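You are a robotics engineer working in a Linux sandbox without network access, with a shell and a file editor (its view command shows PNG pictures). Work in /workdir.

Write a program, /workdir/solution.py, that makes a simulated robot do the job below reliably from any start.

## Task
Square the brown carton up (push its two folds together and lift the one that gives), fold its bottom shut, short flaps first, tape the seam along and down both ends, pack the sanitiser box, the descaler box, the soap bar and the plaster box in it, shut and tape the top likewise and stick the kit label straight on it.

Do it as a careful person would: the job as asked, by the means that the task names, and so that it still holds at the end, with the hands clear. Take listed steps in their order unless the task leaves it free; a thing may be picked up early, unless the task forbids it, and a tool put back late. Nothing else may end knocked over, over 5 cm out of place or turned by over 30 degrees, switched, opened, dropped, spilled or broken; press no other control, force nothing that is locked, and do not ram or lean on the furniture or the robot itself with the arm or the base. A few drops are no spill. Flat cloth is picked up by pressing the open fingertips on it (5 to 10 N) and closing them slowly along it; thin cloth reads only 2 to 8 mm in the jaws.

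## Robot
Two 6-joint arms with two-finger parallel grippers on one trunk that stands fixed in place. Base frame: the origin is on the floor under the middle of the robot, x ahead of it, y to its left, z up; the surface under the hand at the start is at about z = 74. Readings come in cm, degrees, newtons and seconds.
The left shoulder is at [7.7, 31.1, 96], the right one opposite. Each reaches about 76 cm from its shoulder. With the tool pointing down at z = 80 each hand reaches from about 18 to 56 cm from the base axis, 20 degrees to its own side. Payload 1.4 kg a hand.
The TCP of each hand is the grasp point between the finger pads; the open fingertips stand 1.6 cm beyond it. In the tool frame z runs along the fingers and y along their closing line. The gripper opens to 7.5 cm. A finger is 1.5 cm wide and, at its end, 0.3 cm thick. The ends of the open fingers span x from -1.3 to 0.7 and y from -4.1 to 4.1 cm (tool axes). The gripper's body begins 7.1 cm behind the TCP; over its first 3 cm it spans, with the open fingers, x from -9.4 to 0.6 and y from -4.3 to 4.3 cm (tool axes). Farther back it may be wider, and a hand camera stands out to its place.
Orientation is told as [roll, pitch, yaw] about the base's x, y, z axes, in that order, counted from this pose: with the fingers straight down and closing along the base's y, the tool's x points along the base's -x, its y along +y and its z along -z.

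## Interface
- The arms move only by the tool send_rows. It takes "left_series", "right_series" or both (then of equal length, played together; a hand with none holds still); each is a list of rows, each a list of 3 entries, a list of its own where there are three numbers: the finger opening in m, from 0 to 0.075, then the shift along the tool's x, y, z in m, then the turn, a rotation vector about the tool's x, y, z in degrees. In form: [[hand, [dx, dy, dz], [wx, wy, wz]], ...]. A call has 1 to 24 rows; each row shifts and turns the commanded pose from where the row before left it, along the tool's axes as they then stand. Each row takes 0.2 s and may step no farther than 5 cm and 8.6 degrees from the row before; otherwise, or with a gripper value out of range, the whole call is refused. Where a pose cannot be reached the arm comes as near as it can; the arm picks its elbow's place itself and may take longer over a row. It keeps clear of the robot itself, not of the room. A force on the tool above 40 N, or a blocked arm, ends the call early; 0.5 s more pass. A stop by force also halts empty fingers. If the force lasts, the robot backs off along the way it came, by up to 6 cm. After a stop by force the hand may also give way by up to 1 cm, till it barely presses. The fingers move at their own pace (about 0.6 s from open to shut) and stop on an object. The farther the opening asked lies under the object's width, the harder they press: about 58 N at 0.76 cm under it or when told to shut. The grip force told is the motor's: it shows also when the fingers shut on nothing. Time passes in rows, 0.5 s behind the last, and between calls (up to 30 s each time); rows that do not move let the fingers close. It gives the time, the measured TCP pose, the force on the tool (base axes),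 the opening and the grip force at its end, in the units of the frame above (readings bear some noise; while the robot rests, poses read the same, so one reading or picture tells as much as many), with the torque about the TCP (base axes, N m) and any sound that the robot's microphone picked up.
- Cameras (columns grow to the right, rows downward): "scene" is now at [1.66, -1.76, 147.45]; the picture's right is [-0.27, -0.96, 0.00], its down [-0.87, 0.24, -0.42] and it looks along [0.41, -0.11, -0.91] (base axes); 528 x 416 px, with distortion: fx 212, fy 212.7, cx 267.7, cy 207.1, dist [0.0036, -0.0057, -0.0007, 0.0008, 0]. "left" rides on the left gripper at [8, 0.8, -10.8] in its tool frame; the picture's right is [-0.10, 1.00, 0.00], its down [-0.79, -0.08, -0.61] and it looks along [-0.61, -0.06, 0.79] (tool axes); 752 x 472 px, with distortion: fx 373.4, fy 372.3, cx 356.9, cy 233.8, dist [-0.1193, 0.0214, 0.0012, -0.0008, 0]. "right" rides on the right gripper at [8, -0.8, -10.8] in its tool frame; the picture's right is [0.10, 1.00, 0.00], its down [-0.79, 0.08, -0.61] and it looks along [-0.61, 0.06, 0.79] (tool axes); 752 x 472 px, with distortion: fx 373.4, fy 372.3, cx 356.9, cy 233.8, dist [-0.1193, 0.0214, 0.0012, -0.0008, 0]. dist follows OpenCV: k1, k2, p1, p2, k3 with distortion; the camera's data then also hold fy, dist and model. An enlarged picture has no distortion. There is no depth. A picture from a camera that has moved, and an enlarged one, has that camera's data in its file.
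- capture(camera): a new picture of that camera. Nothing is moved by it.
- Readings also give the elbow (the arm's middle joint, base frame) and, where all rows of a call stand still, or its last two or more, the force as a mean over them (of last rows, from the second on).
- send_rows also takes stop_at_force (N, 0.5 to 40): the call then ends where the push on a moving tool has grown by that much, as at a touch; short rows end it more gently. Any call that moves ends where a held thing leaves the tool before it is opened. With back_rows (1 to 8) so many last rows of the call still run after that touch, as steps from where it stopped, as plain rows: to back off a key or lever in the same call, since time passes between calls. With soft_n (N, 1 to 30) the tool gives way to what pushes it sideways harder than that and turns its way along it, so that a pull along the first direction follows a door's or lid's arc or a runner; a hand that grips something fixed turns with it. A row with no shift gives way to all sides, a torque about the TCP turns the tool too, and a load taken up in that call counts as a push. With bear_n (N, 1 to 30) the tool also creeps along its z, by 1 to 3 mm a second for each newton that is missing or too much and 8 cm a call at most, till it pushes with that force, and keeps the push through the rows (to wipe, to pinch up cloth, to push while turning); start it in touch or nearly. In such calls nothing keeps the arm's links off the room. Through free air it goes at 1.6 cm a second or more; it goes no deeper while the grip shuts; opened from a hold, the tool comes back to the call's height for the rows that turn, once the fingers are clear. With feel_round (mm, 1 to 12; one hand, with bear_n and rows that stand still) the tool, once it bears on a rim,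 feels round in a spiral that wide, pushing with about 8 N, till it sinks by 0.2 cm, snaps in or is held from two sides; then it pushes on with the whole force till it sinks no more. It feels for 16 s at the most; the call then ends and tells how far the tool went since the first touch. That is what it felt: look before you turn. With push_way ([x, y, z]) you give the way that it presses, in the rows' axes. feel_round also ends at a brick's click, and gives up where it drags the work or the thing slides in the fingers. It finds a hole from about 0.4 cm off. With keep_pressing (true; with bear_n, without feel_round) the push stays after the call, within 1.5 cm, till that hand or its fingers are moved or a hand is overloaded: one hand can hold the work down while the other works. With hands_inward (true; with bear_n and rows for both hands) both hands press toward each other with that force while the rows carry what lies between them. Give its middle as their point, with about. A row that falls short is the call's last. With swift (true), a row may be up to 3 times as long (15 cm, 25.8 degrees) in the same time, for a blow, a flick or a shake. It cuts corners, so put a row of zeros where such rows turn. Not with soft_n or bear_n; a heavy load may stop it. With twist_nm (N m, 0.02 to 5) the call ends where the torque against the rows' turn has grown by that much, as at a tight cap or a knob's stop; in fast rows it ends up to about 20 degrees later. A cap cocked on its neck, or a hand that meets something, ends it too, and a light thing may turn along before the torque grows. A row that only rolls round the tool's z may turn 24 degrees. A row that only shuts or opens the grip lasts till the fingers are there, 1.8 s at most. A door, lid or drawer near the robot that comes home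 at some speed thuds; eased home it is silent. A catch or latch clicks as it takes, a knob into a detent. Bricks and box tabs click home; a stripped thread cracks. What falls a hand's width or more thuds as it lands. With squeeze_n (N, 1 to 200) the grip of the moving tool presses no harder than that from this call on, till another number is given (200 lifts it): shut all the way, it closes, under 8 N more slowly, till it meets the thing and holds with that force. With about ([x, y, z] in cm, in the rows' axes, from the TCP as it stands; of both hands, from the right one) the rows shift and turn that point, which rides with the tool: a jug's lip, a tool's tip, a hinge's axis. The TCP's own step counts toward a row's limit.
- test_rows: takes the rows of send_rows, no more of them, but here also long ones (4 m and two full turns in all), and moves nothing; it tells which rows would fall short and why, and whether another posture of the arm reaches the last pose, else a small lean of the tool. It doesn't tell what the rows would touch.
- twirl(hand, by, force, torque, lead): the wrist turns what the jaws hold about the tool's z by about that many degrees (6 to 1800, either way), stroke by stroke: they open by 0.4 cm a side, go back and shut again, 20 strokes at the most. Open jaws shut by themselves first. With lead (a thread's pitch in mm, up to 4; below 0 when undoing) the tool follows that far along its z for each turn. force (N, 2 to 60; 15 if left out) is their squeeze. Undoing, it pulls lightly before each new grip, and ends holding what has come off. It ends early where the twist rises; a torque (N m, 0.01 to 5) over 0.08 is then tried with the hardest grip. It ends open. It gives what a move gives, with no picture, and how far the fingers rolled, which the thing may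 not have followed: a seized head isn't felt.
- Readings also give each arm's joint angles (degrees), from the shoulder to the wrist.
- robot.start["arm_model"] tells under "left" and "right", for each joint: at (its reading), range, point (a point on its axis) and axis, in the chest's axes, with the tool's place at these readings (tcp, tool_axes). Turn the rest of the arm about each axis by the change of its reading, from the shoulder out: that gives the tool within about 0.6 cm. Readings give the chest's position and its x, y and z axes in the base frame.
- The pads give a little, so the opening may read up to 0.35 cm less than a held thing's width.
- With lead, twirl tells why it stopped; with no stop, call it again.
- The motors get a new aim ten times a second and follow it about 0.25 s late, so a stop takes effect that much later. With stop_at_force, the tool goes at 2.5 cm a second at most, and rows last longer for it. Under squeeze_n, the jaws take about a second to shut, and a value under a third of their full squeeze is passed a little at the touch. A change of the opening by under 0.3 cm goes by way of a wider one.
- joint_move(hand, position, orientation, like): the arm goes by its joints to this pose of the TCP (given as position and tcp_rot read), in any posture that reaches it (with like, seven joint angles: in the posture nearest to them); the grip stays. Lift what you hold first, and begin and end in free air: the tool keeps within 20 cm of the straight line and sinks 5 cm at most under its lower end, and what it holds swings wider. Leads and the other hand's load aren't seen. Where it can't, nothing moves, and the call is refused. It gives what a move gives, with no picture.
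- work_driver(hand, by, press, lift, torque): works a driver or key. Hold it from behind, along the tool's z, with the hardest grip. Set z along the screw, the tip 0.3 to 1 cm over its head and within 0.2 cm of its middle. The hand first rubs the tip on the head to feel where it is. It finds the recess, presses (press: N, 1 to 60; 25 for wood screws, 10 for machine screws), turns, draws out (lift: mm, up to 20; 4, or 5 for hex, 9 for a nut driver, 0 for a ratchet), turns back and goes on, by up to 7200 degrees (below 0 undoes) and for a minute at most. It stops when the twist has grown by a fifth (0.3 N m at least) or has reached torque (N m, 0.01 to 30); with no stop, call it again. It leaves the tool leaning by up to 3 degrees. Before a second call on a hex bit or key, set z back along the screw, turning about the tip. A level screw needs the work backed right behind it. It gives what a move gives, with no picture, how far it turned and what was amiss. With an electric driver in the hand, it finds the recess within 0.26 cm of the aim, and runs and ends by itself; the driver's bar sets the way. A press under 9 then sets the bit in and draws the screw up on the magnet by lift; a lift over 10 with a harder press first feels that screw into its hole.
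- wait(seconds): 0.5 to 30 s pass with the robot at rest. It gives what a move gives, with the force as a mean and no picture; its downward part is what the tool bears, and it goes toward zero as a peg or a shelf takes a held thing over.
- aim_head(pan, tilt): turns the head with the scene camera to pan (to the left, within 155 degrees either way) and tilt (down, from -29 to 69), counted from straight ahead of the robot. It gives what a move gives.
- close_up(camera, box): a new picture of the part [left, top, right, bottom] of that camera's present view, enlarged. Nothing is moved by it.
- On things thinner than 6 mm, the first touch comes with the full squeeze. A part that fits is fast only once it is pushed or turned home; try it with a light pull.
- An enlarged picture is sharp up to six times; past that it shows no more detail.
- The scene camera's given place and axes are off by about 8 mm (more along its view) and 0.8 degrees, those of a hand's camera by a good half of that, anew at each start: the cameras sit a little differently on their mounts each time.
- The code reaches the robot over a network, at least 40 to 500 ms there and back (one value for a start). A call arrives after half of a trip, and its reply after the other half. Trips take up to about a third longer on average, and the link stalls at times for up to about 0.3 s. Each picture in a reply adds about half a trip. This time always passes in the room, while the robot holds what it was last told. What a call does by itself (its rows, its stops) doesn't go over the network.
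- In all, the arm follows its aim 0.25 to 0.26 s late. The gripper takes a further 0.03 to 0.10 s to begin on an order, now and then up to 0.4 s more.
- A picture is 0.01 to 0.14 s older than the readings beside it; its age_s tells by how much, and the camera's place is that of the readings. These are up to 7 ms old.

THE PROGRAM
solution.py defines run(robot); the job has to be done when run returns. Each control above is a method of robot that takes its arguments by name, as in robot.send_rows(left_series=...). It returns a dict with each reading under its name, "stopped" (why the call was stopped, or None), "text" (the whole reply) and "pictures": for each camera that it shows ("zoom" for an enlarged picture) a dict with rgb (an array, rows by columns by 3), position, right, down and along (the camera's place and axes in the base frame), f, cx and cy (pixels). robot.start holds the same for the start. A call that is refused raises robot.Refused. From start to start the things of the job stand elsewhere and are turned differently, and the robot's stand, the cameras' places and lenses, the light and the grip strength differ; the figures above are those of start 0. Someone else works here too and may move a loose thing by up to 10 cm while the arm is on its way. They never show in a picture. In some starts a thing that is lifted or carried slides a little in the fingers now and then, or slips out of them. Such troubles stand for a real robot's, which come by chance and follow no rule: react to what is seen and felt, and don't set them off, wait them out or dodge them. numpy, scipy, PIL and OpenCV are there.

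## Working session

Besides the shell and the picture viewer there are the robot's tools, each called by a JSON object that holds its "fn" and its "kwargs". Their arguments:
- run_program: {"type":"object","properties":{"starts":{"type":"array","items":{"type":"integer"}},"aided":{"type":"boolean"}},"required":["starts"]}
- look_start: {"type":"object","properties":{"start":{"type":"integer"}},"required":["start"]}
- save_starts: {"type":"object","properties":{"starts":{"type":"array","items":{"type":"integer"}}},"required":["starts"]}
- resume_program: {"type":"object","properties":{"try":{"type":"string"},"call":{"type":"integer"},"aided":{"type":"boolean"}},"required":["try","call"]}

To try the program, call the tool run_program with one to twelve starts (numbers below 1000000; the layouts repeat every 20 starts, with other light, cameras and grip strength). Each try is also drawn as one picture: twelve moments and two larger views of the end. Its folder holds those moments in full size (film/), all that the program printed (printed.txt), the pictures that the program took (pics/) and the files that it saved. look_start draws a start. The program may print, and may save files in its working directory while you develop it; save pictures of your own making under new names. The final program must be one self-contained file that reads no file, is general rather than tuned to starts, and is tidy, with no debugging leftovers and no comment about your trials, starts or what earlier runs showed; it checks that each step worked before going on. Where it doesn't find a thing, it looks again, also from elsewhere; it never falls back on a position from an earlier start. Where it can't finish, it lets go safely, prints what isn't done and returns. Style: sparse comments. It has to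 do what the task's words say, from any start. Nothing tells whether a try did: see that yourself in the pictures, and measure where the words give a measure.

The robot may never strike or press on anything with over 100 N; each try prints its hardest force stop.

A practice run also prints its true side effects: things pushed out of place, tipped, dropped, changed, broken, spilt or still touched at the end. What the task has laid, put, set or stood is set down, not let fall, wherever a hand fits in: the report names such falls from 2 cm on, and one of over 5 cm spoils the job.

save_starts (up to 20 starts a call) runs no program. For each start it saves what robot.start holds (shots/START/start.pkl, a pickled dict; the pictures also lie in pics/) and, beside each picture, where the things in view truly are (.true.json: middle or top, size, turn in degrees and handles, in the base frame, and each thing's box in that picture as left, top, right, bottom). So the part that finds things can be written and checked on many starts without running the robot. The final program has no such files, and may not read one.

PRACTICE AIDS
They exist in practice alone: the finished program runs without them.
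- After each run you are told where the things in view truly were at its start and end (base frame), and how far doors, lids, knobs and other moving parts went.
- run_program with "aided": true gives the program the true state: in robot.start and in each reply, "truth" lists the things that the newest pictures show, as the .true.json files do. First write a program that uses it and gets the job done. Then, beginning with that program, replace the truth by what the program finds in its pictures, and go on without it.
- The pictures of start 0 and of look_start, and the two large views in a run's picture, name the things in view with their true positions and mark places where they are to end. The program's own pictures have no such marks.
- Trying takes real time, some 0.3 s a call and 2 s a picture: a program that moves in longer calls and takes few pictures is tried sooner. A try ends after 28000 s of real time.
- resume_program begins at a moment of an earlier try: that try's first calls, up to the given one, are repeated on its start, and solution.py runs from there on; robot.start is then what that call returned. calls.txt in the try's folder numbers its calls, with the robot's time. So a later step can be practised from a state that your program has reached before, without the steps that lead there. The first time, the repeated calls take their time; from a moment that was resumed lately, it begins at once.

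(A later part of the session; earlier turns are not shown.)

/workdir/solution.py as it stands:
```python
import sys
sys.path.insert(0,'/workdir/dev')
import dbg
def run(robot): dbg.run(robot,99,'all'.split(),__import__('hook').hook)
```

View /workdir/view/a.png

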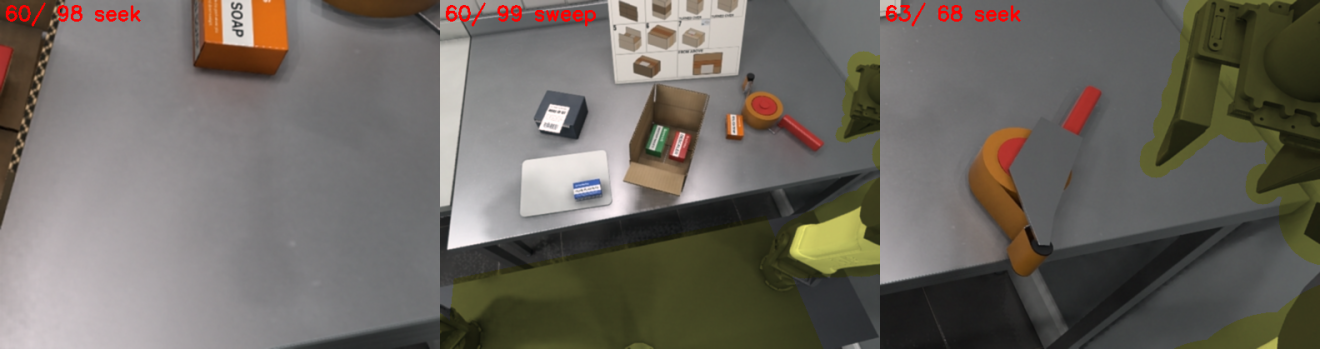

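```bash
cd /workdir; wc -l src/*.py; cat tools/go.sh; cat src/b_motion.py
```

```text
   150 src/a_kin.py
   217 src/b_motion.py
   143 src/c_room.py
   151 src/d_sight.py
   366 src/e_things.py
   247 src/f_watch.py
   278 src/g_tube.py
   366 src/h_flaps.py
   217 src/i_tape.py
   144 src/j_pack.py
   110 src/k_label.py
    31 src/l_job.py
  2420 total
#!/bin/bash
# go.sh last "verbose steps": write the dev runner as solution.py
cat > /workdir/solution.py <<E
import sys
sys.path.insert(0,'/workdir/dev')
import dbg
def run(robot): dbg.run(robot,${1:-99},'$2'.split(),__import__('hook').hook)
E


Way = namedtuple('Way', 'p R force torque grip', defaults=(None, ZERO, ZERO, None))


def tip(point, R, force=ZERO, grip=None):
    """The way that has the fingertips at a point, pressing with a force."""
    reach = 1.4 * R[:, 2]
    return Way(point - reach, R, force, np.cross(reach, force), grip)


def lean(toward, angle, x):
    """Tool axes that point down, the fingertips ahead toward one side by this angle."""
    return frame(unit(toward) * sin(angle) - Z * cos(angle), x)


def raised(way, by):
    return way._replace(p=way.p + by * Z)


class Hand:
    """What one hand was last told: the pose it should have and the command that leads it there."""

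    MOST_LEAD = 10.6

    def __init__(self, name, reading):
        self.name = name
        self.arm = self.motors = Arm(name)
        self.grip = float(np.clip(reading[name + '_opening'], 0, 7.5))
        self.most_lead = self.MOST_LEAD
        self.read(reading)
        self.rest()

    def read(self, reading):
        self.told = (vec(*reading[self.name + '_position']),
                     Rotation.from_euler('xyz', reading[self.name + '_tcp_rot'], degrees=True).as_matrix() @ DOWN)
        self.q = self.motors.solve(*self.told)[0] + self.arm.offsets
        self.p, self.R = self.arm.pose(self.q)
        self.force = vec(*reading[self.name + '_force'])
        self.opening = reading[self.name + '_opening']

    @property
    def fingertip(self):
        return self.p + 1.4 * self.R[:, 2]

    def rest(self):
        self.goal = Way(self.p, self.R, grip=self.grip)
        self.command = self.told
        self.lead = np.zeros(6)
        self.adrift = True

    def swing(self, *ways):
        """Ways that lead through the given ones by even turns of the joints."""
        out, last = [], self.goal
        for way in ways:
            way = self.complete(way, last)
            a, b = (self.arm.solve(w.p, w.R)[0] for w in (last, way))
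            count = 1 + int(abs(b - a).max() / 10)
            for k in range(1, count):
                p, R = self.arm.pose(a + (b - a) * k / count)
                out.append(between(last, way, k / count)._replace(p=p, R=R))
            out.append(way)
            last = way
        return out

    def complete(self, way, before):
        return Way(np.asarray(way.p, float), before.R if way.R is None else way.R, np.asarray(way.force, float),
                   np.asarray(way.torque, float), before.grip if way.grip is None else way.grip)

    def aim(self, way, q, lead=0.0):
        """The joints' aims that bring the hand to a way."""
        give = lead + self.arm.deflection(q, np.r_[way.force, way.torque])
        return q + give * min(1, self.most_lead / (norm(self.arm.pose(q + give)[0] - way.p) + 1e-6))

    def commands(self, ways):
        """Commanded poses for these ways, with the joints' give and friction allowed for."""
        arm, lead, out = self.arm, self.lead, []
        last = arm.solve(self.goal.p, self.goal.R)[0]
        for way in ways:
            q, room = arm.solve(way.p, way.R)
            if room < (-2 if way is ways[-1] else -20):
                raise Trouble(f'the {self.name} hand cannot reach {way.p.round()}')
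            friction = arm.friction(q)
            lead = np.clip(lead + 3 * (q - last), np.minimum(lead, -friction), np.maximum(lead, friction))
            aim = np.clip(self.aim(way, q, lead) - arm.offsets, arm.LOW + 0.5, arm.HIGH - 0.5)
            aim[2] = max(aim[2], arm.BEND + 8)
            out.append((way, self.motors.pose(aim), lead))
            last = q
        return out


def between(a, b, t):
    return Way(a.p + t * (b.p - a.p), a.R @ rot(t * rotvec(a.R.T @ b.R)), a.force + t * (b.force - a.force),
               a.torque + t * (b.torque - a.torque), b.grip)


class Body:
    """The robot with both hands."""

    def __init__(self, robot):
        self.robot = robot
        self.hands = {name: Hand(name, robot.start) for name in HANDS}
        self.left, self.right = self.hands[LEFT], self.hands[RIGHT]
        self.reply = robot.start
        self.sounds = ''

    def call(self, control, **arguments):
        try:
            self.reply = getattr(self.robot, control)(**arguments)
        except self.robot.Refused as refusal:
            raise Trouble(f'{control} was refused: {refusal}') from None
        self.sounds += ''.join(line for line in self.reply['text'].splitlines() if line.startswith('heard'))
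        for hand in self.hands.values():
            if hand.name + '_position' in self.reply:
                hand.read(self.reply)
        return self.reply

    def move(self, step=3.0, hold=0, **tracks):
        """Leads the hands named through their ways, in step with each other."""
        options = {key: tracks.pop(key) for key in list(tracks) if key not in HANDS}
        tracks = {name: [ways] if isinstance(ways, Way) else list(ways) for name, ways in tracks.items()}
        dense = {name: [] for name in tracks}
        last = {name: self.hands[name].goal for name in tracks}
        for i in range(max(map(len, tracks.values()))):
            goal = {name: self.hands[name].complete(ways[min(i, len(ways) - 1)], last[name])
                    for name, ways in tracks.items()}
            count = 1 + int(max(max(norm(goal[n].p - last[n].p), norm(rotvec(last[n].R.T @ goal[n].R)) / 2,
                                    norm(goal[n].force - last[n].force) / 2) for n in tracks) / step)
            for name in tracks:
                dense[name] += [between(last[name], goal[name], (k + 1) / count) for k in range(count)]
                self.hands[name].grip = goal[name].grip
            last = goal
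        goals = {name: last.get(name, hand.goal) for name, hand in self.hands.items()}
        if self.play({name: self.hands[name].commands(ways + ways[-1:] * hold) for name, ways in dense.items()}, **options):
            return
        stop = self.reply['stopped']
        hand = self.left if LEFT in stop else self.right
        goal = goals[hand.name]
        if 'blocked' not in stop or norm(goal.force) < 7 or norm(goal.p - hand.p) > 2.5 or hand.most_lead < 5:
            raise Trouble(f'a move was stopped: {stop}')
        # A hand that presses too hard counts as blocked, and both hands go slack: press again, more lightly.
        hand.most_lead *= 0.86
        self.move(step=1.5, **goals)

    def play(self, plans, **options):
        """Sends the commands as rows, and tells whether all of them were played."""
        rows = {name: [] for name in plans}
        pose = {name: self.hands[name].command for name in plans}
        for entries in zip(*plans.values()):
            steps = {name: (entry[1][0] - pose[name][0], rotvec(pose[name][1].T @ entry[1][1]))
                     for name, entry in zip(plans, entries)}
            parts = 1 + int(max(max(norm(shift) / 4.9, norm(turn) / 8.4) for shift, turn in steps.values()))
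            for name, (way, _, lead) in zip(plans, entries):
                shift, turn = steps[name][0] / parts, steps[name][1] / parts
                for _ in range(parts):
                    p, R = pose[name]
                    pose[name] = (p + shift, R @ rot(turn))
                    rows[name].append(([way.grip / 100, (R.T @ shift / 100).tolist(), turn.tolist()],
                                       way, pose[name], lead))
        missed = 0.0
        while any(rows.values()):
            reply = self.call('send_rows', **{name + '_series': [entry[0] for entry in entries[:24]]
                                              for name, entries in rows.items()}, **options)
            # A row that falls short is the last one of its call.
            shorts = re.findall(r'(left|right) hand out of reach.*?row (\d+).*?short by ([\d.]+) cm and ([\d.]+)', reply['text'])
            played = min([24] + [int(row) for _, row, _, _ in shorts])
            for name, entries in rows.items():
                hand = self.hands[name]
                _, hand.goal, hand.command, hand.lead = entries[:played][-1]
                del entries[:played]
            for name, _, shift, turn in shorts:
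                self.hands[name].adrift = True
                missed += max(float(shift), float(turn) / 4)
            if reply['stopped']:
                for hand in self.hands.values():
                    hand.rest()
                return False
            if missed > 3.5:
                for name, *_ in shorts:
                    self.hands[name].rest()
                raise Trouble('an arm does not get past the robot itself')
        return True

    def align(self, name):
        """A stop leaves the command only roughly known; a move by the joints, in free air, sets it anew."""
        hand = self.hands[name]
        if hand.adrift or norm(hand.p - hand.goal.p) > 2:
            p, R = hand.command
            angles = Rotation.from_matrix(R @ DOWN).as_euler('xyz', degrees=True)
            self.call('joint_move', hand=name, position=p.tolist(), orientation=angles.tolist(),
                      like=np.insert(hand.motors.solve(p, R)[0], 2, 0).tolist())
            hand.adrift = False

    def touch(self, name, way, force=6):
        """Goes toward a way until the hand meets something, and tells whether it did."""
        try:
            self.move(step=0.3, stop_at_force=force, **{name: way})
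        except Trouble:
            if not self.reply.get('stopped'):
                raise
        return bool(self.reply['stopped'])

    def settle(self, *names, within=0.2, tries=2):
        """In free air: takes out what friction has left between the hands and their goals."""
        for _ in range(tries):
            off = [hand for hand in map(self.hands.get, names) if norm(hand.p - hand.goal.p) > within]
            if not off:
                break
            for hand in off:
                error, friction = hand.arm.solve(hand.goal.p, hand.goal.R)[0] - hand.q, hand.arm.friction(hand.q)
                pull = hand.lead + error
                enough = np.sign(error) * np.clip(abs(pull), 0.85 * friction, 2.5)
                hand.lead = np.where(abs(error) > np.where(pull * error > 0, 0.1, 0.25) * friction, enough, hand.lead)
            self.move(hold=1, **{hand.name: hand.goal._replace(grip=None) for hand in off})

    def set_grip(self, name, opening, **options):
        self.move(hold=3, **{name: self.hands[name].goal._replace(grip=opening)}, **options)
```

```bash
cd /workdir; cat src/a_kin.py; cat src/c_room.py
```

```text
import contextlib
import itertools
import re
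from collections import namedtuple

import cv2
import numpy as np
from scipy import ndimage, optimize
from scipy.spatial import distance
from scipy.spatial.transform import Rotation

LEFT, RIGHT = HANDS = ('left', 'right')
OTHER = {LEFT: RIGHT, RIGHT: LEFT}
X, Y, Z = np.eye(3)
ZERO = np.zeros(3)
DOWN = np.diag([-1.0, 1.0, -1.0])


class Trouble(Exception):
    """A step did not work."""


def vec(*values):
    return np.array(values, float)


def unit(v):
    return np.asarray(v, float) / np.linalg.norm(v)


def norm(v):
    return float(np.linalg.norm(v))


def wrap(angle, period=360.0):
    return (angle + period / 2) % period - period / 2


def sin(angle):
    return np.sin(np.radians(angle))


def cos(angle):
    return np.cos(np.radians(angle))


def bearing(v):
    return float(np.degrees(np.arctan2(v[1], v[0])))


def rot(rotvec):
    return cv2.Rodrigues(np.radians(np.asarray(rotvec, float)))[0]


def rotvec(R):
    return Rotation.from_matrix(R).as_rotvec(degrees=True)


def Rx(angle):
    return rot(angle * X)


def Ry(angle):
    return rot(angle * Y)


def Rz(angle):
    return rot(angle * Z)


def frame(z, x):
    z = unit(z)
    x = unit(x - z * np.dot(x, z))
    return np.column_stack([x, np.cross(z, x), z])


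# ---------------------------------------------------------------- arms

class Arm:
    """Kinematics and compliance of one arm (cm, degrees, newtons).

    The joints lie off their motors' readings by offsets, which leave the TCP where it is read in the home posture."""

    LOW = vec(-148, -88, 2, -88, 2, -118)
    HIGH = vec(173, 118, 175, 88, 178, 118)
    HOME = vec(0, 30, 100, 50, 90, 0)
    UPPER, FORE, LINK, BEND = 26.4, 25.23, 7.4, 13.76
    TIP = vec(4.45, 0, 16.63)
    STIFFNESS = np.radians(vec(8000, 8000, 8000, 1000, 1000, 1000))
    FRICTION = vec(0.28, 0.48, 0.65, 0.77, 0.75, 0.76)
    LOAD_FRICTION = vec(0, 0.43, 0.2, 0.62, 0.85, 0) / 30

    def __init__(self, name, offsets=np.zeros(6)):
        self.side = 1 if name == RIGHT else -1
        self.base = vec(6, -30 * self.side, 96)
        self.offsets = offsets
        self.base = self.base + self.pose(self.HOME)[0] - self.pose(self.HOME + offsets)[0]

    def chain(self, q):
        """Shoulder, elbow, two wrist joints, TCP and the tool's axes."""
        out = vec(cos(q[0]), self.side * sin(q[0]), 0)
        points = [self.base + 2 * out]
        pitch = q[1] + q[2] + q[3]
        for length, angle in (self.UPPER, q[1]), (self.FORE, q[1] + q[2] - self.BEND), (self.LINK, pitch):
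            points.append(points[-1] + length * (out * sin(angle) + Z * cos(angle)))
        R = Rz(self.side * q[0]) @ Ry(pitch - 180) @ Rx(self.side * (90 - q[4])) @ Rz(-self.side * q[5]) @ DOWN
        return points + [points[-1] + R @ self.TIP], R

    def pose(self, q):
        points, R = self.chain(q)
        return points[-1], R

    def solve(self, p, R):
        """Joint angles for a pose and the room left to the limits (below 0: out of reach)."""
        wrist = p - R @ self.TIP - self.base
        azimuth = bearing(wrist)
        M = Rz(-azimuth) @ R @ DOWN
        pitch = (np.degrees(np.arctan2(M[0, 2], M[2, 2])) + 240) % 360 - 60
        lean = -np.degrees(np.arcsin(np.clip(M[1, 2], -1, 1)))
        roll = np.degrees(np.arctan2(M[1, 0], M[1, 1]))
        r = np.hypot(*wrist[:2]) - 2 - self.LINK * sin(pitch)
        h = wrist[2] - self.LINK * cos(pitch)
        span = np.hypot(r, h)
        a, b = self.UPPER, self.FORE
        elbow = np.degrees(np.arccos(np.clip((span ** 2 - a * a - b * b) / (2 * a * b), -1, 1)))
        shoulder = np.degrees(np.arctan2(r, h) - np.arctan2(b * sin(elbow), a + b * cos(elbow)))
        elbow += self.BEND
        q = vec(self.side * azimuth, shoulder, elbow, pitch - shoulder - elbow, 90 - self.side * lean, -self.side * roll)
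        motors = q - self.offsets
        return q, min((motors - self.LOW).min(), (self.HIGH - motors).min(), 4 * (a + b - span - 0.5))

    def jacobian(self, q):
        (_, *points), R = self.chain(q)
        out = vec(cos(q[0]), self.side * sin(q[0]), 0)
        across = np.cross(Z, out)
        pitch = q[1] + q[2] + q[3]
        lean = self.side * (out * cos(pitch) - Z * sin(pitch))
        axes = [self.side * Z, across, across, across, lean, self.side * R[:, 2]]
        pivots = [self.base, self.base + 2 * out, points[0], points[1], points[2], points[2]]
        return np.array([np.r_[np.cross(a, points[-1] - o), a] for a, o in zip(axes, pivots)]).T

    def deflection(self, q, load):
        """How far the joints' aims must lead for the tool to exert this force and torque."""
        return self.jacobian(q).T @ load / self.STIFFNESS

    def friction(self, q):
        return self.FRICTION + self.LOAD_FRICTION * abs(self.jacobian(q)[2])

    def load(self, q, deflection):
        return np.linalg.lstsq(self.jacobian(q).T, deflection * self.STIFFNESS, rcond=1e-4)[0]


# ---------------------------------------------------------------- room

TABLE = 74.0
Block = namedtuple('Block', 'centre R half')


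class Place:
    """A frame on the table: u ahead along its yaw, v to the left of that."""

    def __init__(self, origin, yaw):
        self.o = vec(origin[0], origin[1], TABLE)
        self.yaw = float(yaw)
        self.R = Rz(yaw)
        self.u, self.v = self.R[:, 0], self.R[:, 1]

    def __call__(self, a, b, z=0.0):
        return self.o + a * self.u + b * self.v + z * Z

    def local(self, p):
        return (np.asarray(p, float) - self.o) @ self.R

    def outline(self, a, b, z=0.5):
        """Points round the rectangle that spans these two ranges."""
        corners = [self(a[i], b[j], z) for i, j in ((0, 0), (0, 1), (1, 1), (1, 0), (0, 0))]
        return np.vstack([np.linspace(p, q, 9) for p, q in zip(corners, corners[1:])])

    def toward(self, other, t):
        return Place(self.o + t * (other.o - self.o), self.yaw + t * wrap(other.yaw - self.yaw))

    def block(self, a, b, z):
        """The block that spans these three ranges."""
        low, high = np.array([a, b, z], float).T
        return Block(self(*(low + high) / 2), self.R, (high - low) / 2)


def gaps(balls, blocks):
    """How far each block is from the nearest ball (x, y, z, radius)."""
    centres, axes, halves = (np.array(part) for part in zip(*blocks))
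    out = abs((balls[None, :, :3] - centres[:, None]) @ axes) - halves[:, None]
    return (np.linalg.norm(np.maximum(out, 0), axis=2) + np.minimum(out.max(axis=2), 0) - balls[:, 3]).min(axis=1)


def prefer(options, cost_of, ease_of, enough=5):
    """The option with the most ease, which counts up to what is enough, for its cost."""
    best = (-np.inf, None)
    for option in sorted(options, key=cost_of):
        if enough - cost_of(option) > best[0]:
            best = max(best, (min(enough, ease_of(option)) - cost_of(option), option), key=lambda pair: pair[0])
    return best[1]


class Mover(Body):
    """The robot among the things that it knows of."""

    FINGER = np.array([(x, r, z, r) for z, r, back in ((1.1, 0.35, -0.6), (-0.8, 0.45, -2.4), (-2.6, 0.7, -4.2),
                                                       (-4.4, 0.95, -6.2), (-6.2, 1.2, -9.8))
                       for x in np.linspace(0.6 - r, back + r, 2 + int(-back / 3))])
    PALM = np.array([(x, y, -8.2, 1.9) for x in (-8.3, -4.6, -1) for y in (-3, 0, 3)]
                    + [(-4.6, 0, -12.5, 3.3), (1, 0, -12.6, 0.9), (4.5, 0, -12.6, 0.9), (8.2, 0, -12.3, 2)])
    DETOURS = [vec(*lift, 0, 0, 0) for lift in ((0, -12, 0), (0, -25, 5), (-20, -12, 0), (-35, -25, 10), (0, -30, 25))]

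    def __init__(self, robot):
        super().__init__(robot)
        self.things = {'table': [Block(vec(60, 0, TABLE - 20), np.eye(3), vec(60, 150, 20))],
                       'stand': [Block(vec(0, 0, 86), np.eye(3), vec(16, 60, 4.5)),
                                 Block(vec(0, 0, 120), np.eye(3), vec(4, 4, 40))]}
        self.loads = {name: np.zeros((0, 4)) for name in HANDS}

    def blocks(self, skip=()):
        return [block for key, blocks in self.things.items() if key not in skip for block in blocks]

    def gap(self, points, skip=()):
        """How near these points come to a thing that is on or by the table."""
        points = np.reshape(points, (-1, 3))
        return gaps(np.c_[points, np.zeros(len(points))], self.blocks(('table', *skip))).min()

    def balls(self, name, q, grip):
        (_, elbow, bend, wrist, p), R = self.hands[name].arm.chain(q)
        finger = self.FINGER + vec(0, grip / 2, 0, 0)
        hand = np.vstack([finger, finger * vec(1, -1, 1, 1), self.PALM, self.loads[name]])
        hand[:, :3] = p + hand[:, :3] @ R.T
        motor = wrist + 4.5 * np.cross(unit(wrist - bend), Rz(self.hands[name].arm.side * q[0]) @ Y)
        arm = [np.r_[wrist, 4.5], np.r_[motor, 4], np.r_[bend, 5]]
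        arm += [np.r_[bend + t * (elbow - bend), 4.2] for t in (0.25, 0.5, 0.75, 1)]
        return np.vstack([hand, arm])

    def clearance(self, name, qs, grip, skip=(), beside=None):
        """The gaps from an arm in these postures to each block and to the other arm, where that stands or will."""
        balls = np.vstack([self.balls(name, q, grip) for q in qs])
        found = gaps(balls, self.blocks(skip))
        if 'arm' in skip:
            return found
        other = self.hands[OTHER[name]]
        way = other.complete(beside or other.goal, other.goal)
        theirs = self.balls(other.name, other.arm.solve(way.p, way.R)[0], way.grip)
        return np.r_[found, (distance.cdist(balls[:, :3], theirs[:, :3]) - balls[:, 3:] - theirs[:, 3]).min() - 2]

    def apart(self, lefts, rights):
        """The gap between the arms as they are commanded for these ways; below 0 the robot holds them back."""
        a, b = (np.vstack([self.balls(hand.name, hand.aim(way, hand.arm.solve(way.p, way.R)[0]), way.grip or 0)
                           for way in ways]) for hand, ways in ((self.left, lefts), (self.right, rights)))
        return (distance.cdist(a[:, :3], b[:, :3]) - a[:, 3:] - b[:, 3]).min() + 0.5

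    def ease(self, name, ways, skip=(), beside=None):
        """How freely a hand can take these ways: its joints' room in degrees, or five for each cm of gap."""
        hand = self.hands[name]
        qs, rooms = zip(*[hand.arm.solve(way.p, way.R) for way in ways])
        if min(rooms) < -5:
            return min(rooms) - 50
        grip = max(way.grip or 0 for way in ways)
        # The robot keeps the commanded pose clear of its stand, and that lies beyond a hand that presses.
        aims = [self.balls(name, hand.aim(way, q), grip) for way, q in zip(ways, qs) if way.force.any()]
        return min(14, *rooms, 5 * self.clearance(name, qs, grip, skip, beside).min(),
                   *(5 * gaps(balls, self.things['stand']).min() for balls in aims))

    def choose(self, name, options, ways_of, skip=(), beside=None):
        return max(options, key=lambda option: self.ease(name, ways_of(option), skip, beside))

    def route(self, name, way, skip=()):
        """Ways from where the hand is to this one, round whatever is between."""
        hand = self.hands[name]
        arm, way = hand.arm, hand.complete(way, hand.goal)
        first, last = (arm.solve(w.p, w.R)[0] for w in (hand.goal, way))
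        grip = max(way.grip, hand.opening)
        wanted = np.minimum(3.5, self.clearance(name, [first, last], grip, skip)) - 0.3

        def detours(q):
            p, R = arm.pose(q)
            lifts = [lifted for lifted, room in (arm.solve(p + by * Z, R) for by in (7, 15)) if room > 1]
            return [[]] + [[via] for via in lifts + [np.clip(q + d, arm.LOW + 4, arm.HIGH - 4) for d in self.DETOURS]]
        paths = [[first, *a, *b, last] for a in detours(first) for b in detours(last)]
        best = (-np.inf, None)
        for path in sorted(paths, key=lambda path: abs(np.diff(path, axis=0))[:, :3].sum()):
            qs = [q for a, b in zip(path, path[1:]) for q in np.linspace(a, b, 2 + int(abs(b - a).max() / 3))]
            best = max(best, ((self.clearance(name, qs, grip, skip) - wanted).min(), path), key=lambda pair: pair[0])
            if best[0] >= 0:
                break
        return hand.swing(*[Way(*arm.pose(q), way.force, way.torque, way.grip) for q in best[1][1:-1]], way)

    def travel(self, name, way, skip=(), **options):
        self.move(**{name: self.route(name, way, skip)}, **options)
```

```bash
cd /workdir; cat src/g_tube.py src/l_job.py
```

```text
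# ---------------------------------------------------------------- from the flat carton to a standing tube

def left_fold(tube):
    return Place(tube(-10 - SHORT * cos(tube.corner), 0), tube.yaw)


def thin(toward, angle):
    """Tool axes that lean over the flat side of the fingers."""
    return lean(toward, angle, Rz(90) @ toward)


class Squarer(Worker):
    """Squares the flat carton up and stands it on its top end."""

    FLAT = Place((46, -19), -92)
    BARE = ('table', 'carton', 'arm')

    def __init__(self, robot):
        super().__init__(robot)
        self.spot = None

    def room(self, points, skip=()):
        """How near points come to the things, the board under the goods included."""
        board = [good.block((-6.3, 6.3), (-4.5, 4.5), (-9, BOARD)) for good in self.board]
        points = np.reshape(points, (-1, 3))
        sunk = np.c_[points[:, :2], points[:, 2] - 4.5 * (points[:, 2] < TABLE + BOARD), np.zeros(len(points))]
        return min(gaps(sunk, board).min(), self.gap(points, skip))

    def inside(self, points):
        """How far the outermost of these points lies behind the table's front edge."""
        return self.edge.local(points)[..., 0].min()

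    def grip_card(self, *names):
        self.move(hold=3, squeeze_n=200, **{name: self.hands[name].goal._replace(grip=0) for name in names})
        self.call('wait', seconds=0.5)
        if not all(0.1 < self.hands[name].opening < 0.6 for name in names):
            raise Trouble('a flap is not in the jaws as it should be')

    def postures(self, flat):
        """For each touch on a carton that lay like this, the tool's freest axes and how free they are."""
        at = left_fold(flat)
        out = Rz(-12) @ (at(15.2, -2) - self.left.arm.base) * vec(1, 1, 0)
        touches = [(LEFT, 12, [(16.5, -10.2, 0.3), (16, -13.3, 2.2)],
                    [thin(Rz(turn) @ at.v, angle) for turn in (-20, -30) for angle in (50, 44, 39)]),
                   (RIGHT, 0, [(23, -12, 0), (23, -9.4, 5.6)], [thin(at.v, angle) for angle in (38, 30)]),
                   (LEFT, 11, [(15.2, -2, 1)], [lean(out, angle, Rz(45) @ -out) for angle in (30, 38, 44)]),
                   (RIGHT, 0, [(35.5, -4, 0)], [thin(-at.u, angle) for angle in (20, 10)]),
                   (RIGHT, 0, [(20, -4, 13)], [thin(-at.u, angle) for angle in (18, 28)])]
        for name, press, (first, *others), options in touches:
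            tracks = [[tip(at(*first), R, -press * Z)] + [tip(at(*spot), R) for spot in others] for R in options]
            yield max(((min(8, self.ease(name, track, self.BARE)), track[0].R) for track in tracks), key=lambda pair: pair[0])

    def flat_ease(self, flat, least=-10):
        """How freely a flat carton that lay here could be opened."""
        at = left_fold(flat)
        ease = min(8, 5 * self.inside([at(23, -14.5), at(36.5, -4)]),
                   4 * self.room(flat.outline((-17.3, 17.3), (-12.2, 12.2)), self.BARE) + 3)
        postures = self.postures(flat)
        for _ in range(5):
            if ease > least:
                ease = min(ease, next(postures)[0])
        return ease

    def best_flat(self):
        best = (-np.inf, None)
        places = [Place((x, y), yaw) for x in range(36, 53) for y in range(-36, -7, 2) for yaw in range(-115, -69, 5)]
        for cost, place in sorted(((0.12 * norm(place.o - self.FLAT.o) + 0.06 * abs(place.yaw - self.FLAT.yaw), place)
                                   for place in places), key=lambda pair: pair[0]):
            if 8 - cost > best[0]:
                worth = self.flat_ease(self.carton.changed(place), best[0] + cost) - cost
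                best = max(best, (worth, place), key=lambda pair: pair[0])
        return self.carton.changed(best[1])

    def lay_out(self):
        """Slides the flat carton to where both hands can work on it."""
        self.park()
        self.see_flat()
        goal = None
        for stroke in range(6):
            ease = self.flat_ease(self.carton) if abs(wrap(self.carton.yaw - self.FLAT.yaw)) < 26 else -np.inf
            if ease > 4:
                return
            goal = goal or self.best_flat()
            if ease > min(5, self.flat_ease(goal) - 3) - stroke:
                return
            self.slide(goal)
            self.see_flat()
        raise Trouble('the flat carton does not slide into place')

    def slide(self, goal):
        """One stroke toward a place, with two fingertips pressed on the flat carton."""
        flat, skip = self.carton, self.BARE

        def path(bulge):
            return [Place(place.o + bulge * sin(180 * t), place.yaw) for t in np.linspace(0, 1, 13)
                    for place in [flat.toward(goal, t)]]

        def free(bulge):
            gap = [min(self.room(place.outline((-17.3, 17.3), (-12.2, 12.2)), skip), self.inside(place.o) - 8, 2)
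                   for place in path(bulge)]
            return min(gap[2:-1]) + np.mean(gap) - 0.03 * norm(bulge)
        places = path(max((vec(x, y, 0) for x in range(-12, 7, 3) for y in range(-9, 10, 3)), key=free))
        places = [place for place in places if abs(place.yaw - flat.yaw) < 58]
        middle = places[len(places) // 2]

        def ways(name, spot, angle):
            toward = middle(*spot) - self.hands[name].arm.base
            R = lean(vec(*toward[:2], 0) + 25 * self.hands[name].arm.side * Y, angle, -X)
            points = [place(*spot, 0.9) for place in places]
            drags = [3.2 * unit(b - a + 1e-9) for a, b in zip(points, points[1:])]
            return [tip(point, R, drag - 7 * Z, 0) for point, drag in zip(points, [ZERO] + drags)]

        def worth(name, spot, angle):
            track = ways(name, spot, angle)
            return (min(10, self.ease(name, track[::3] + track[-1:], skip), 3 * self.inside([w.p for w in track]) - 3)
                    - 0.08 * angle - 0.25 * norm(middle(*spot) - middle.o + 8 * self.hands[name].arm.side * Y))
        spots = [(a, b) for a in (-14, -10, -6, 2, 6, 10, 14) for b in (-9, -4, 0, 4, 9)]
        best = {name: {spot: max((worth(name, spot, angle), angle) for angle in (20, 30, 42)) for spot in spots}
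                for name in HANDS}
        pairs = [(a, b) for a in spots for b in spots if (middle(*a) - middle(*b))[1] > 11
                 and all((place(*a) - place(*b))[1] > 8 for place in places)]
        pair = max(pairs, key=lambda pair: min(best[LEFT][pair[0]][0], best[RIGHT][pair[1]][0])
                   + 0.2 * (best[LEFT][pair[0]][0] + best[RIGHT][pair[1]][0]))
        tracks = {name: ways(name, spot, best[name][spot][1]) for name, spot in zip(HANDS, pair)}
        for name, track in tracks.items():
            self.travel(name, Way(track[0].p + 3 * Z, track[0].R, grip=0))
        self.confirm_carton()
        self.move(step=1, hold=1, **{name: [Way(track[0].p), track[0]] for name, track in tracks.items()})
        self.move(step=1.2, hold=2, **{name: track[1:] for name, track in tracks.items()})
        self.move(step=1.5, **{name: [Way(hand.p), Way(hand.p + 5 * Z)] for name, hand in self.hands.items()})
        self.keep(flat.changed(places[-1]))
        self.park()

    def crack(self):
        """Bends the upper long flap of the bottom end up, so that a finger can pin the one below it."""
        self.lay_out()
        at = left_fold(self.carton)
        _, prying, holding, _, _ = (R for _, R in self.postures(self.carton))
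        push, upright = unit(at(15.2, -2) - at(23, -12)), thin(at.v, 0)

        def hold(force):
            return tip(at(15.2, -2, 1.5), holding, -11 * Z - force * push)

        def finger(b, z, R, force=ZERO):
            return tip(at(23, b, z), R, force, 0)

        def lifting(angle):
            along, up = np.interp(angle, (0, 35, 65), (5, 3, 2)), np.interp(angle, (0, 13, 80), (0, 3.5, 7))
            force = along * (push * cos(angle) - Z * sin(angle)) + up * (push * sin(angle) + Z * cos(angle))
            return finger(-5 - 6.8 * cos(angle), 0.4 + 6.8 * sin(angle), prying, force)
        self.travel(LEFT, tip(at(15.2, -2, 4), holding, grip=0))
        self.travel(RIGHT, finger(-13.9, 1.5, upright), hold=2)
        self.settle(*HANDS)
        self.confirm_carton()
        self.touch(RIGHT, finger(-13.9, -1, upright))
        table = at.local(self.right.fingertip)[2]
        self.move(left=tip(at(15.2, -2, 1.7), holding), step=1)
        self.move(left=[hold(0), hold(3)], step=0.7)
        for above in 0.3, 0.5:
            self.move(right=[finger(-13.7, table + above, upright), finger(-12.3, table + above, upright, 3 * push)],
                      step=0.5, hold=1)
            edge = at.local(self.right.fingertip)[1]
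            if edge > -13.1:
                break
        if not -13.3 < edge < -11.3:
            raise Trouble("the fingertip has not found the flap's edge")
        self.move(right=finger(edge + 0.4, table + 0.1, prying, 5 * push), step=1)
        self.move(right=[lifting(angle) for angle in (6, 13, 20, 28, 36, 43, 50)], step=0.7)
        self.call('wait', seconds=3)
        self.move(right=finger(-12.5, 3.6, prying), step=1)
        self.move(left=[tip(at(15.2, -2, 1.5), holding), tip(at(10, 0, 8), holding)],
                  right=finger(-14, 8, thin(at.v, 15)), step=2)
        self.park()
        if self.see_carton(self.carton.changed(flaps={PORT: -25}), flaps=[PORT]).flaps[PORT] > -14:
            raise Trouble('the flap did not come up')

    def open_up(self):
        """Pins the lower layer, pushes the right fold toward the left one and lifts it."""
        self.park()
        seeing = {'flaps': [PORT], 'corners': (3.5, 25, 50, 70, 90)}
        carton = self.see_carton(**seeing)
        if carton.corner > 45:
            return
        at = left_fold(carton)
        wedge, _, _, low, high = (R for _, R in self.postures(carton))
        push = unit(at(16.5, -9) - at(34, -4))

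        def pin(force=ZERO):
            return tip(at(16.5, -10.2, 0.3), wedge, force - 12 * Z)

        def lifting(angle, effort=1.0):
            up, along = push * sin(angle) + Z * cos(angle), push * cos(angle) - Z * sin(angle)
            force = np.interp(angle, (0, 45, 90), (5, 4, 1)) * along + np.interp(angle, (0, 25, 135), (1, 3, 4)) * up
            point = at(20 + 14 * cos(angle) + np.interp(angle, (0, 60), (0, 0.4)), -4,
                       0.35 + 14 * sin(angle) - np.interp(angle, (0, 15, 90), (0.5, 1, 1.5)))
            R = low if angle < 20 else thin(-at.u, 12) if angle < 70 else high
            return tip(point, R, effort * force, 0)
        if carton.corner < 12:
            first = [tip(at(35.5, -4, 4), low, grip=0), tip(at(35.5, -4, 0.1), low), tip(at(34, -4, 0.1), low, 5 * push)]
        else:
            start = lifting(carton.corner, 0)
            first = [start._replace(p=start.p + 3 * at.u + 2 * Z), start._replace(p=start.p + at.u), start]
        self.travel(LEFT, tip(at(14, -13.3, 8), wedge, grip=0))
        self.travel(RIGHT, first[0])
        self.move(left=tip(at(16, -13.3, 2.2), wedge), right=first[0])
        self.settle(*HANDS)
        self.confirm_carton()
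        self.move(left=[tip(at(16.5, -10.2, 1), wedge), pin(10 * Z)], right=first[1], step=1)
        self.move(left=pin(), step=1)
        self.move(left=pin(-3 * push), right=first[2], step=0.5)
        self.move(right=[lifting(angle) for angle in (10, 25, 45, 65, 85, 97) if angle > carton.corner], step=0.8)
        self.call('wait', seconds=3)
        self.move(right=[lifting(angle, 0) for angle in (90, 75, 60, 45)], step=1)
        self.move(left=[tip(at(16.5, -10.2, 0.6), wedge), tip(at(16, -14, 4), wedge)], step=1)
        self.keep(carton.changed(Place(at(10 + SHORT * cos(62), 0), at.yaw), 62))
        self.park()
        if self.see_carton(**seeing).corner < 45:
            raise Trouble('the carton has not opened')

    def choose_spot(self):
        """Where the carton will stand: in good reach of both hands, with room round it."""
        def worth(spot):
            skip = ('carton', 'gun', 'stand')
            free = min(self.room(spot.outline((-12, 12), (-9, 9)), skip) - 1,
                       self.gap(spot.outline((-14, 4), (-9, 15), 5), skip),
                       self.gap(spot.outline((0, 20), (-4, 4), 8), skip),
                       self.inside(spot(-7.5, 0)))
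            return 3 * min(free, 1.5) - 0.3 * norm(spot.o - vec(43, -18, TABLE))
        spots = [Place((x, y), np.interp(y, (-26, -17), (-31, -24))) for x in range(38, 49) for y in range(-27, -14)]
        self.spot = max(spots, key=worth)

    def stand(self):
        """Takes the tube by its bent flap and stands it, bottom end up, on the spot."""
        self.park()
        standing = self.carton.changed(self.spot, stance=INVERTED)
        guesses = [self.carton, standing if self.carton.stance == LYING else self.carton.changed(stance=LYING)]
        tube = self.see_carton(*guesses, flaps=[PORT])
        if tube.stance == INVERTED:
            return
        out = Z * cos(tube.flaps[PORT]) - Y * sin(tube.flaps[PORT])
        standing = tube.changed(self.spot, stance=INVERTED)
        corners = (tube.solids().reshape(-1, 3) - tube.middle) @ tube.axes

        def poses(lift):
            between = []
            for t in np.linspace(0, 1, 9):
                place = tube.toward(standing, t)
                R = place.R @ Rx(90 - 90 * t)
                between.append((place(0, 0, lift - (corners @ R[2]).min()), R))
            return [(tube.middle, tube.axes)] + between + [(standing.middle, standing.axes)]
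        path = max(map(poses, (2, 4, 6, 9)),
                   key=lambda path: min(1.5, self.room([p + corners @ R.T for p, R in path[2:-2]], ('carton',))))

        def ways(slant, shift):
            pinch = shift * X + SHORT * vec(cos(tube.corner), sin(tube.corner), 0) + 5.05 * Z + 4.6 * out
            axes = frame(X * sin(slant) - out * cos(slant), -X)
            held = [Way(p + R @ pinch, R @ axes, grip=0) for p, R in path]
            clear = [Way(p + R @ (pinch + 3.5 * out - 5 * axes[:, 2]), R @ axes, grip=4) for p, R in (path[0], path[-1])]
            return clear[:1] + held + clear[1:]
        name, *grasp = max(itertools.product(HANDS, (60, 50, 40, 30, 20, 0), (-3, -6.5)),
                           key=lambda option: self.ease(option[0], ways(*option[1:]), ('carton', 'arm')))
        before, first, *carried, last, after = ways(*grasp)
        self.travel(name, before)
        self.confirm_carton()
        self.go(name, first._replace(grip=4), step=1.5, hold=2)
        self.settle(name)
        self.grip_card(name)
        self.go(name, carried, step=2, hold=2)
        self.settle(name)
        self.go(name, raised(last, -0.4), step=0.7, hold=2)
        self.set_grip(name, 4)
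        self.go(name, after, step=1.5)
        self.keep(standing)
        self.park()
        if self.see_carton(standing, tube, flaps=[PORT]).stance != INVERTED:
            raise Trouble('the tube does not stand')


# ---------------------------------------------------------------- the job

def plan(job):
    """The parts of the job in their order, each with its steps."""
    shut = [(job.shut_near_flap,), (job.shut_far_flap,), (job.bend_long_flap, LEFT), (job.bend_long_flap, RIGHT)]
    return ([('find the things', [(job.survey,), (job.choose_spot,)]),
             ('square the carton up', [(job.crack,), (job.open_up,), (job.stand,), (job.true_up,)]),
             ('fold the bottom shut', shut), ('tape the bottom', [(job.tape,)]),
             ('turn the carton over', [(job.turn_over,), (job.splay,)])]
            + [(f'pack the {name}', [(job.pack, name)]) for name in GOODS]
            + [('fold the top shut', shut), ('tape the top', [(job.tape,)]),
               ('stick the label on', [(job.take_label,), (job.lay_label,), (job.rub_label,)]),
               ('put the tape gun back', [(job.return_gun,)])])


def run(robot):
    job = Labeller(robot)
    parts = plan(job)
    try:
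        while parts:
            for step in parts[0][1]:
                job.insist(*step)
            del parts[0]
        print('The carton is packed, taped and labelled.')
    except Trouble as trouble:
        with contextlib.suppress(Trouble):
            job.insist(job.return_gun, tries=1)
            del parts[-1]
        print(f"Stopped: {trouble}. Not done: {', '.join(words for words, _ in parts)}.")
```

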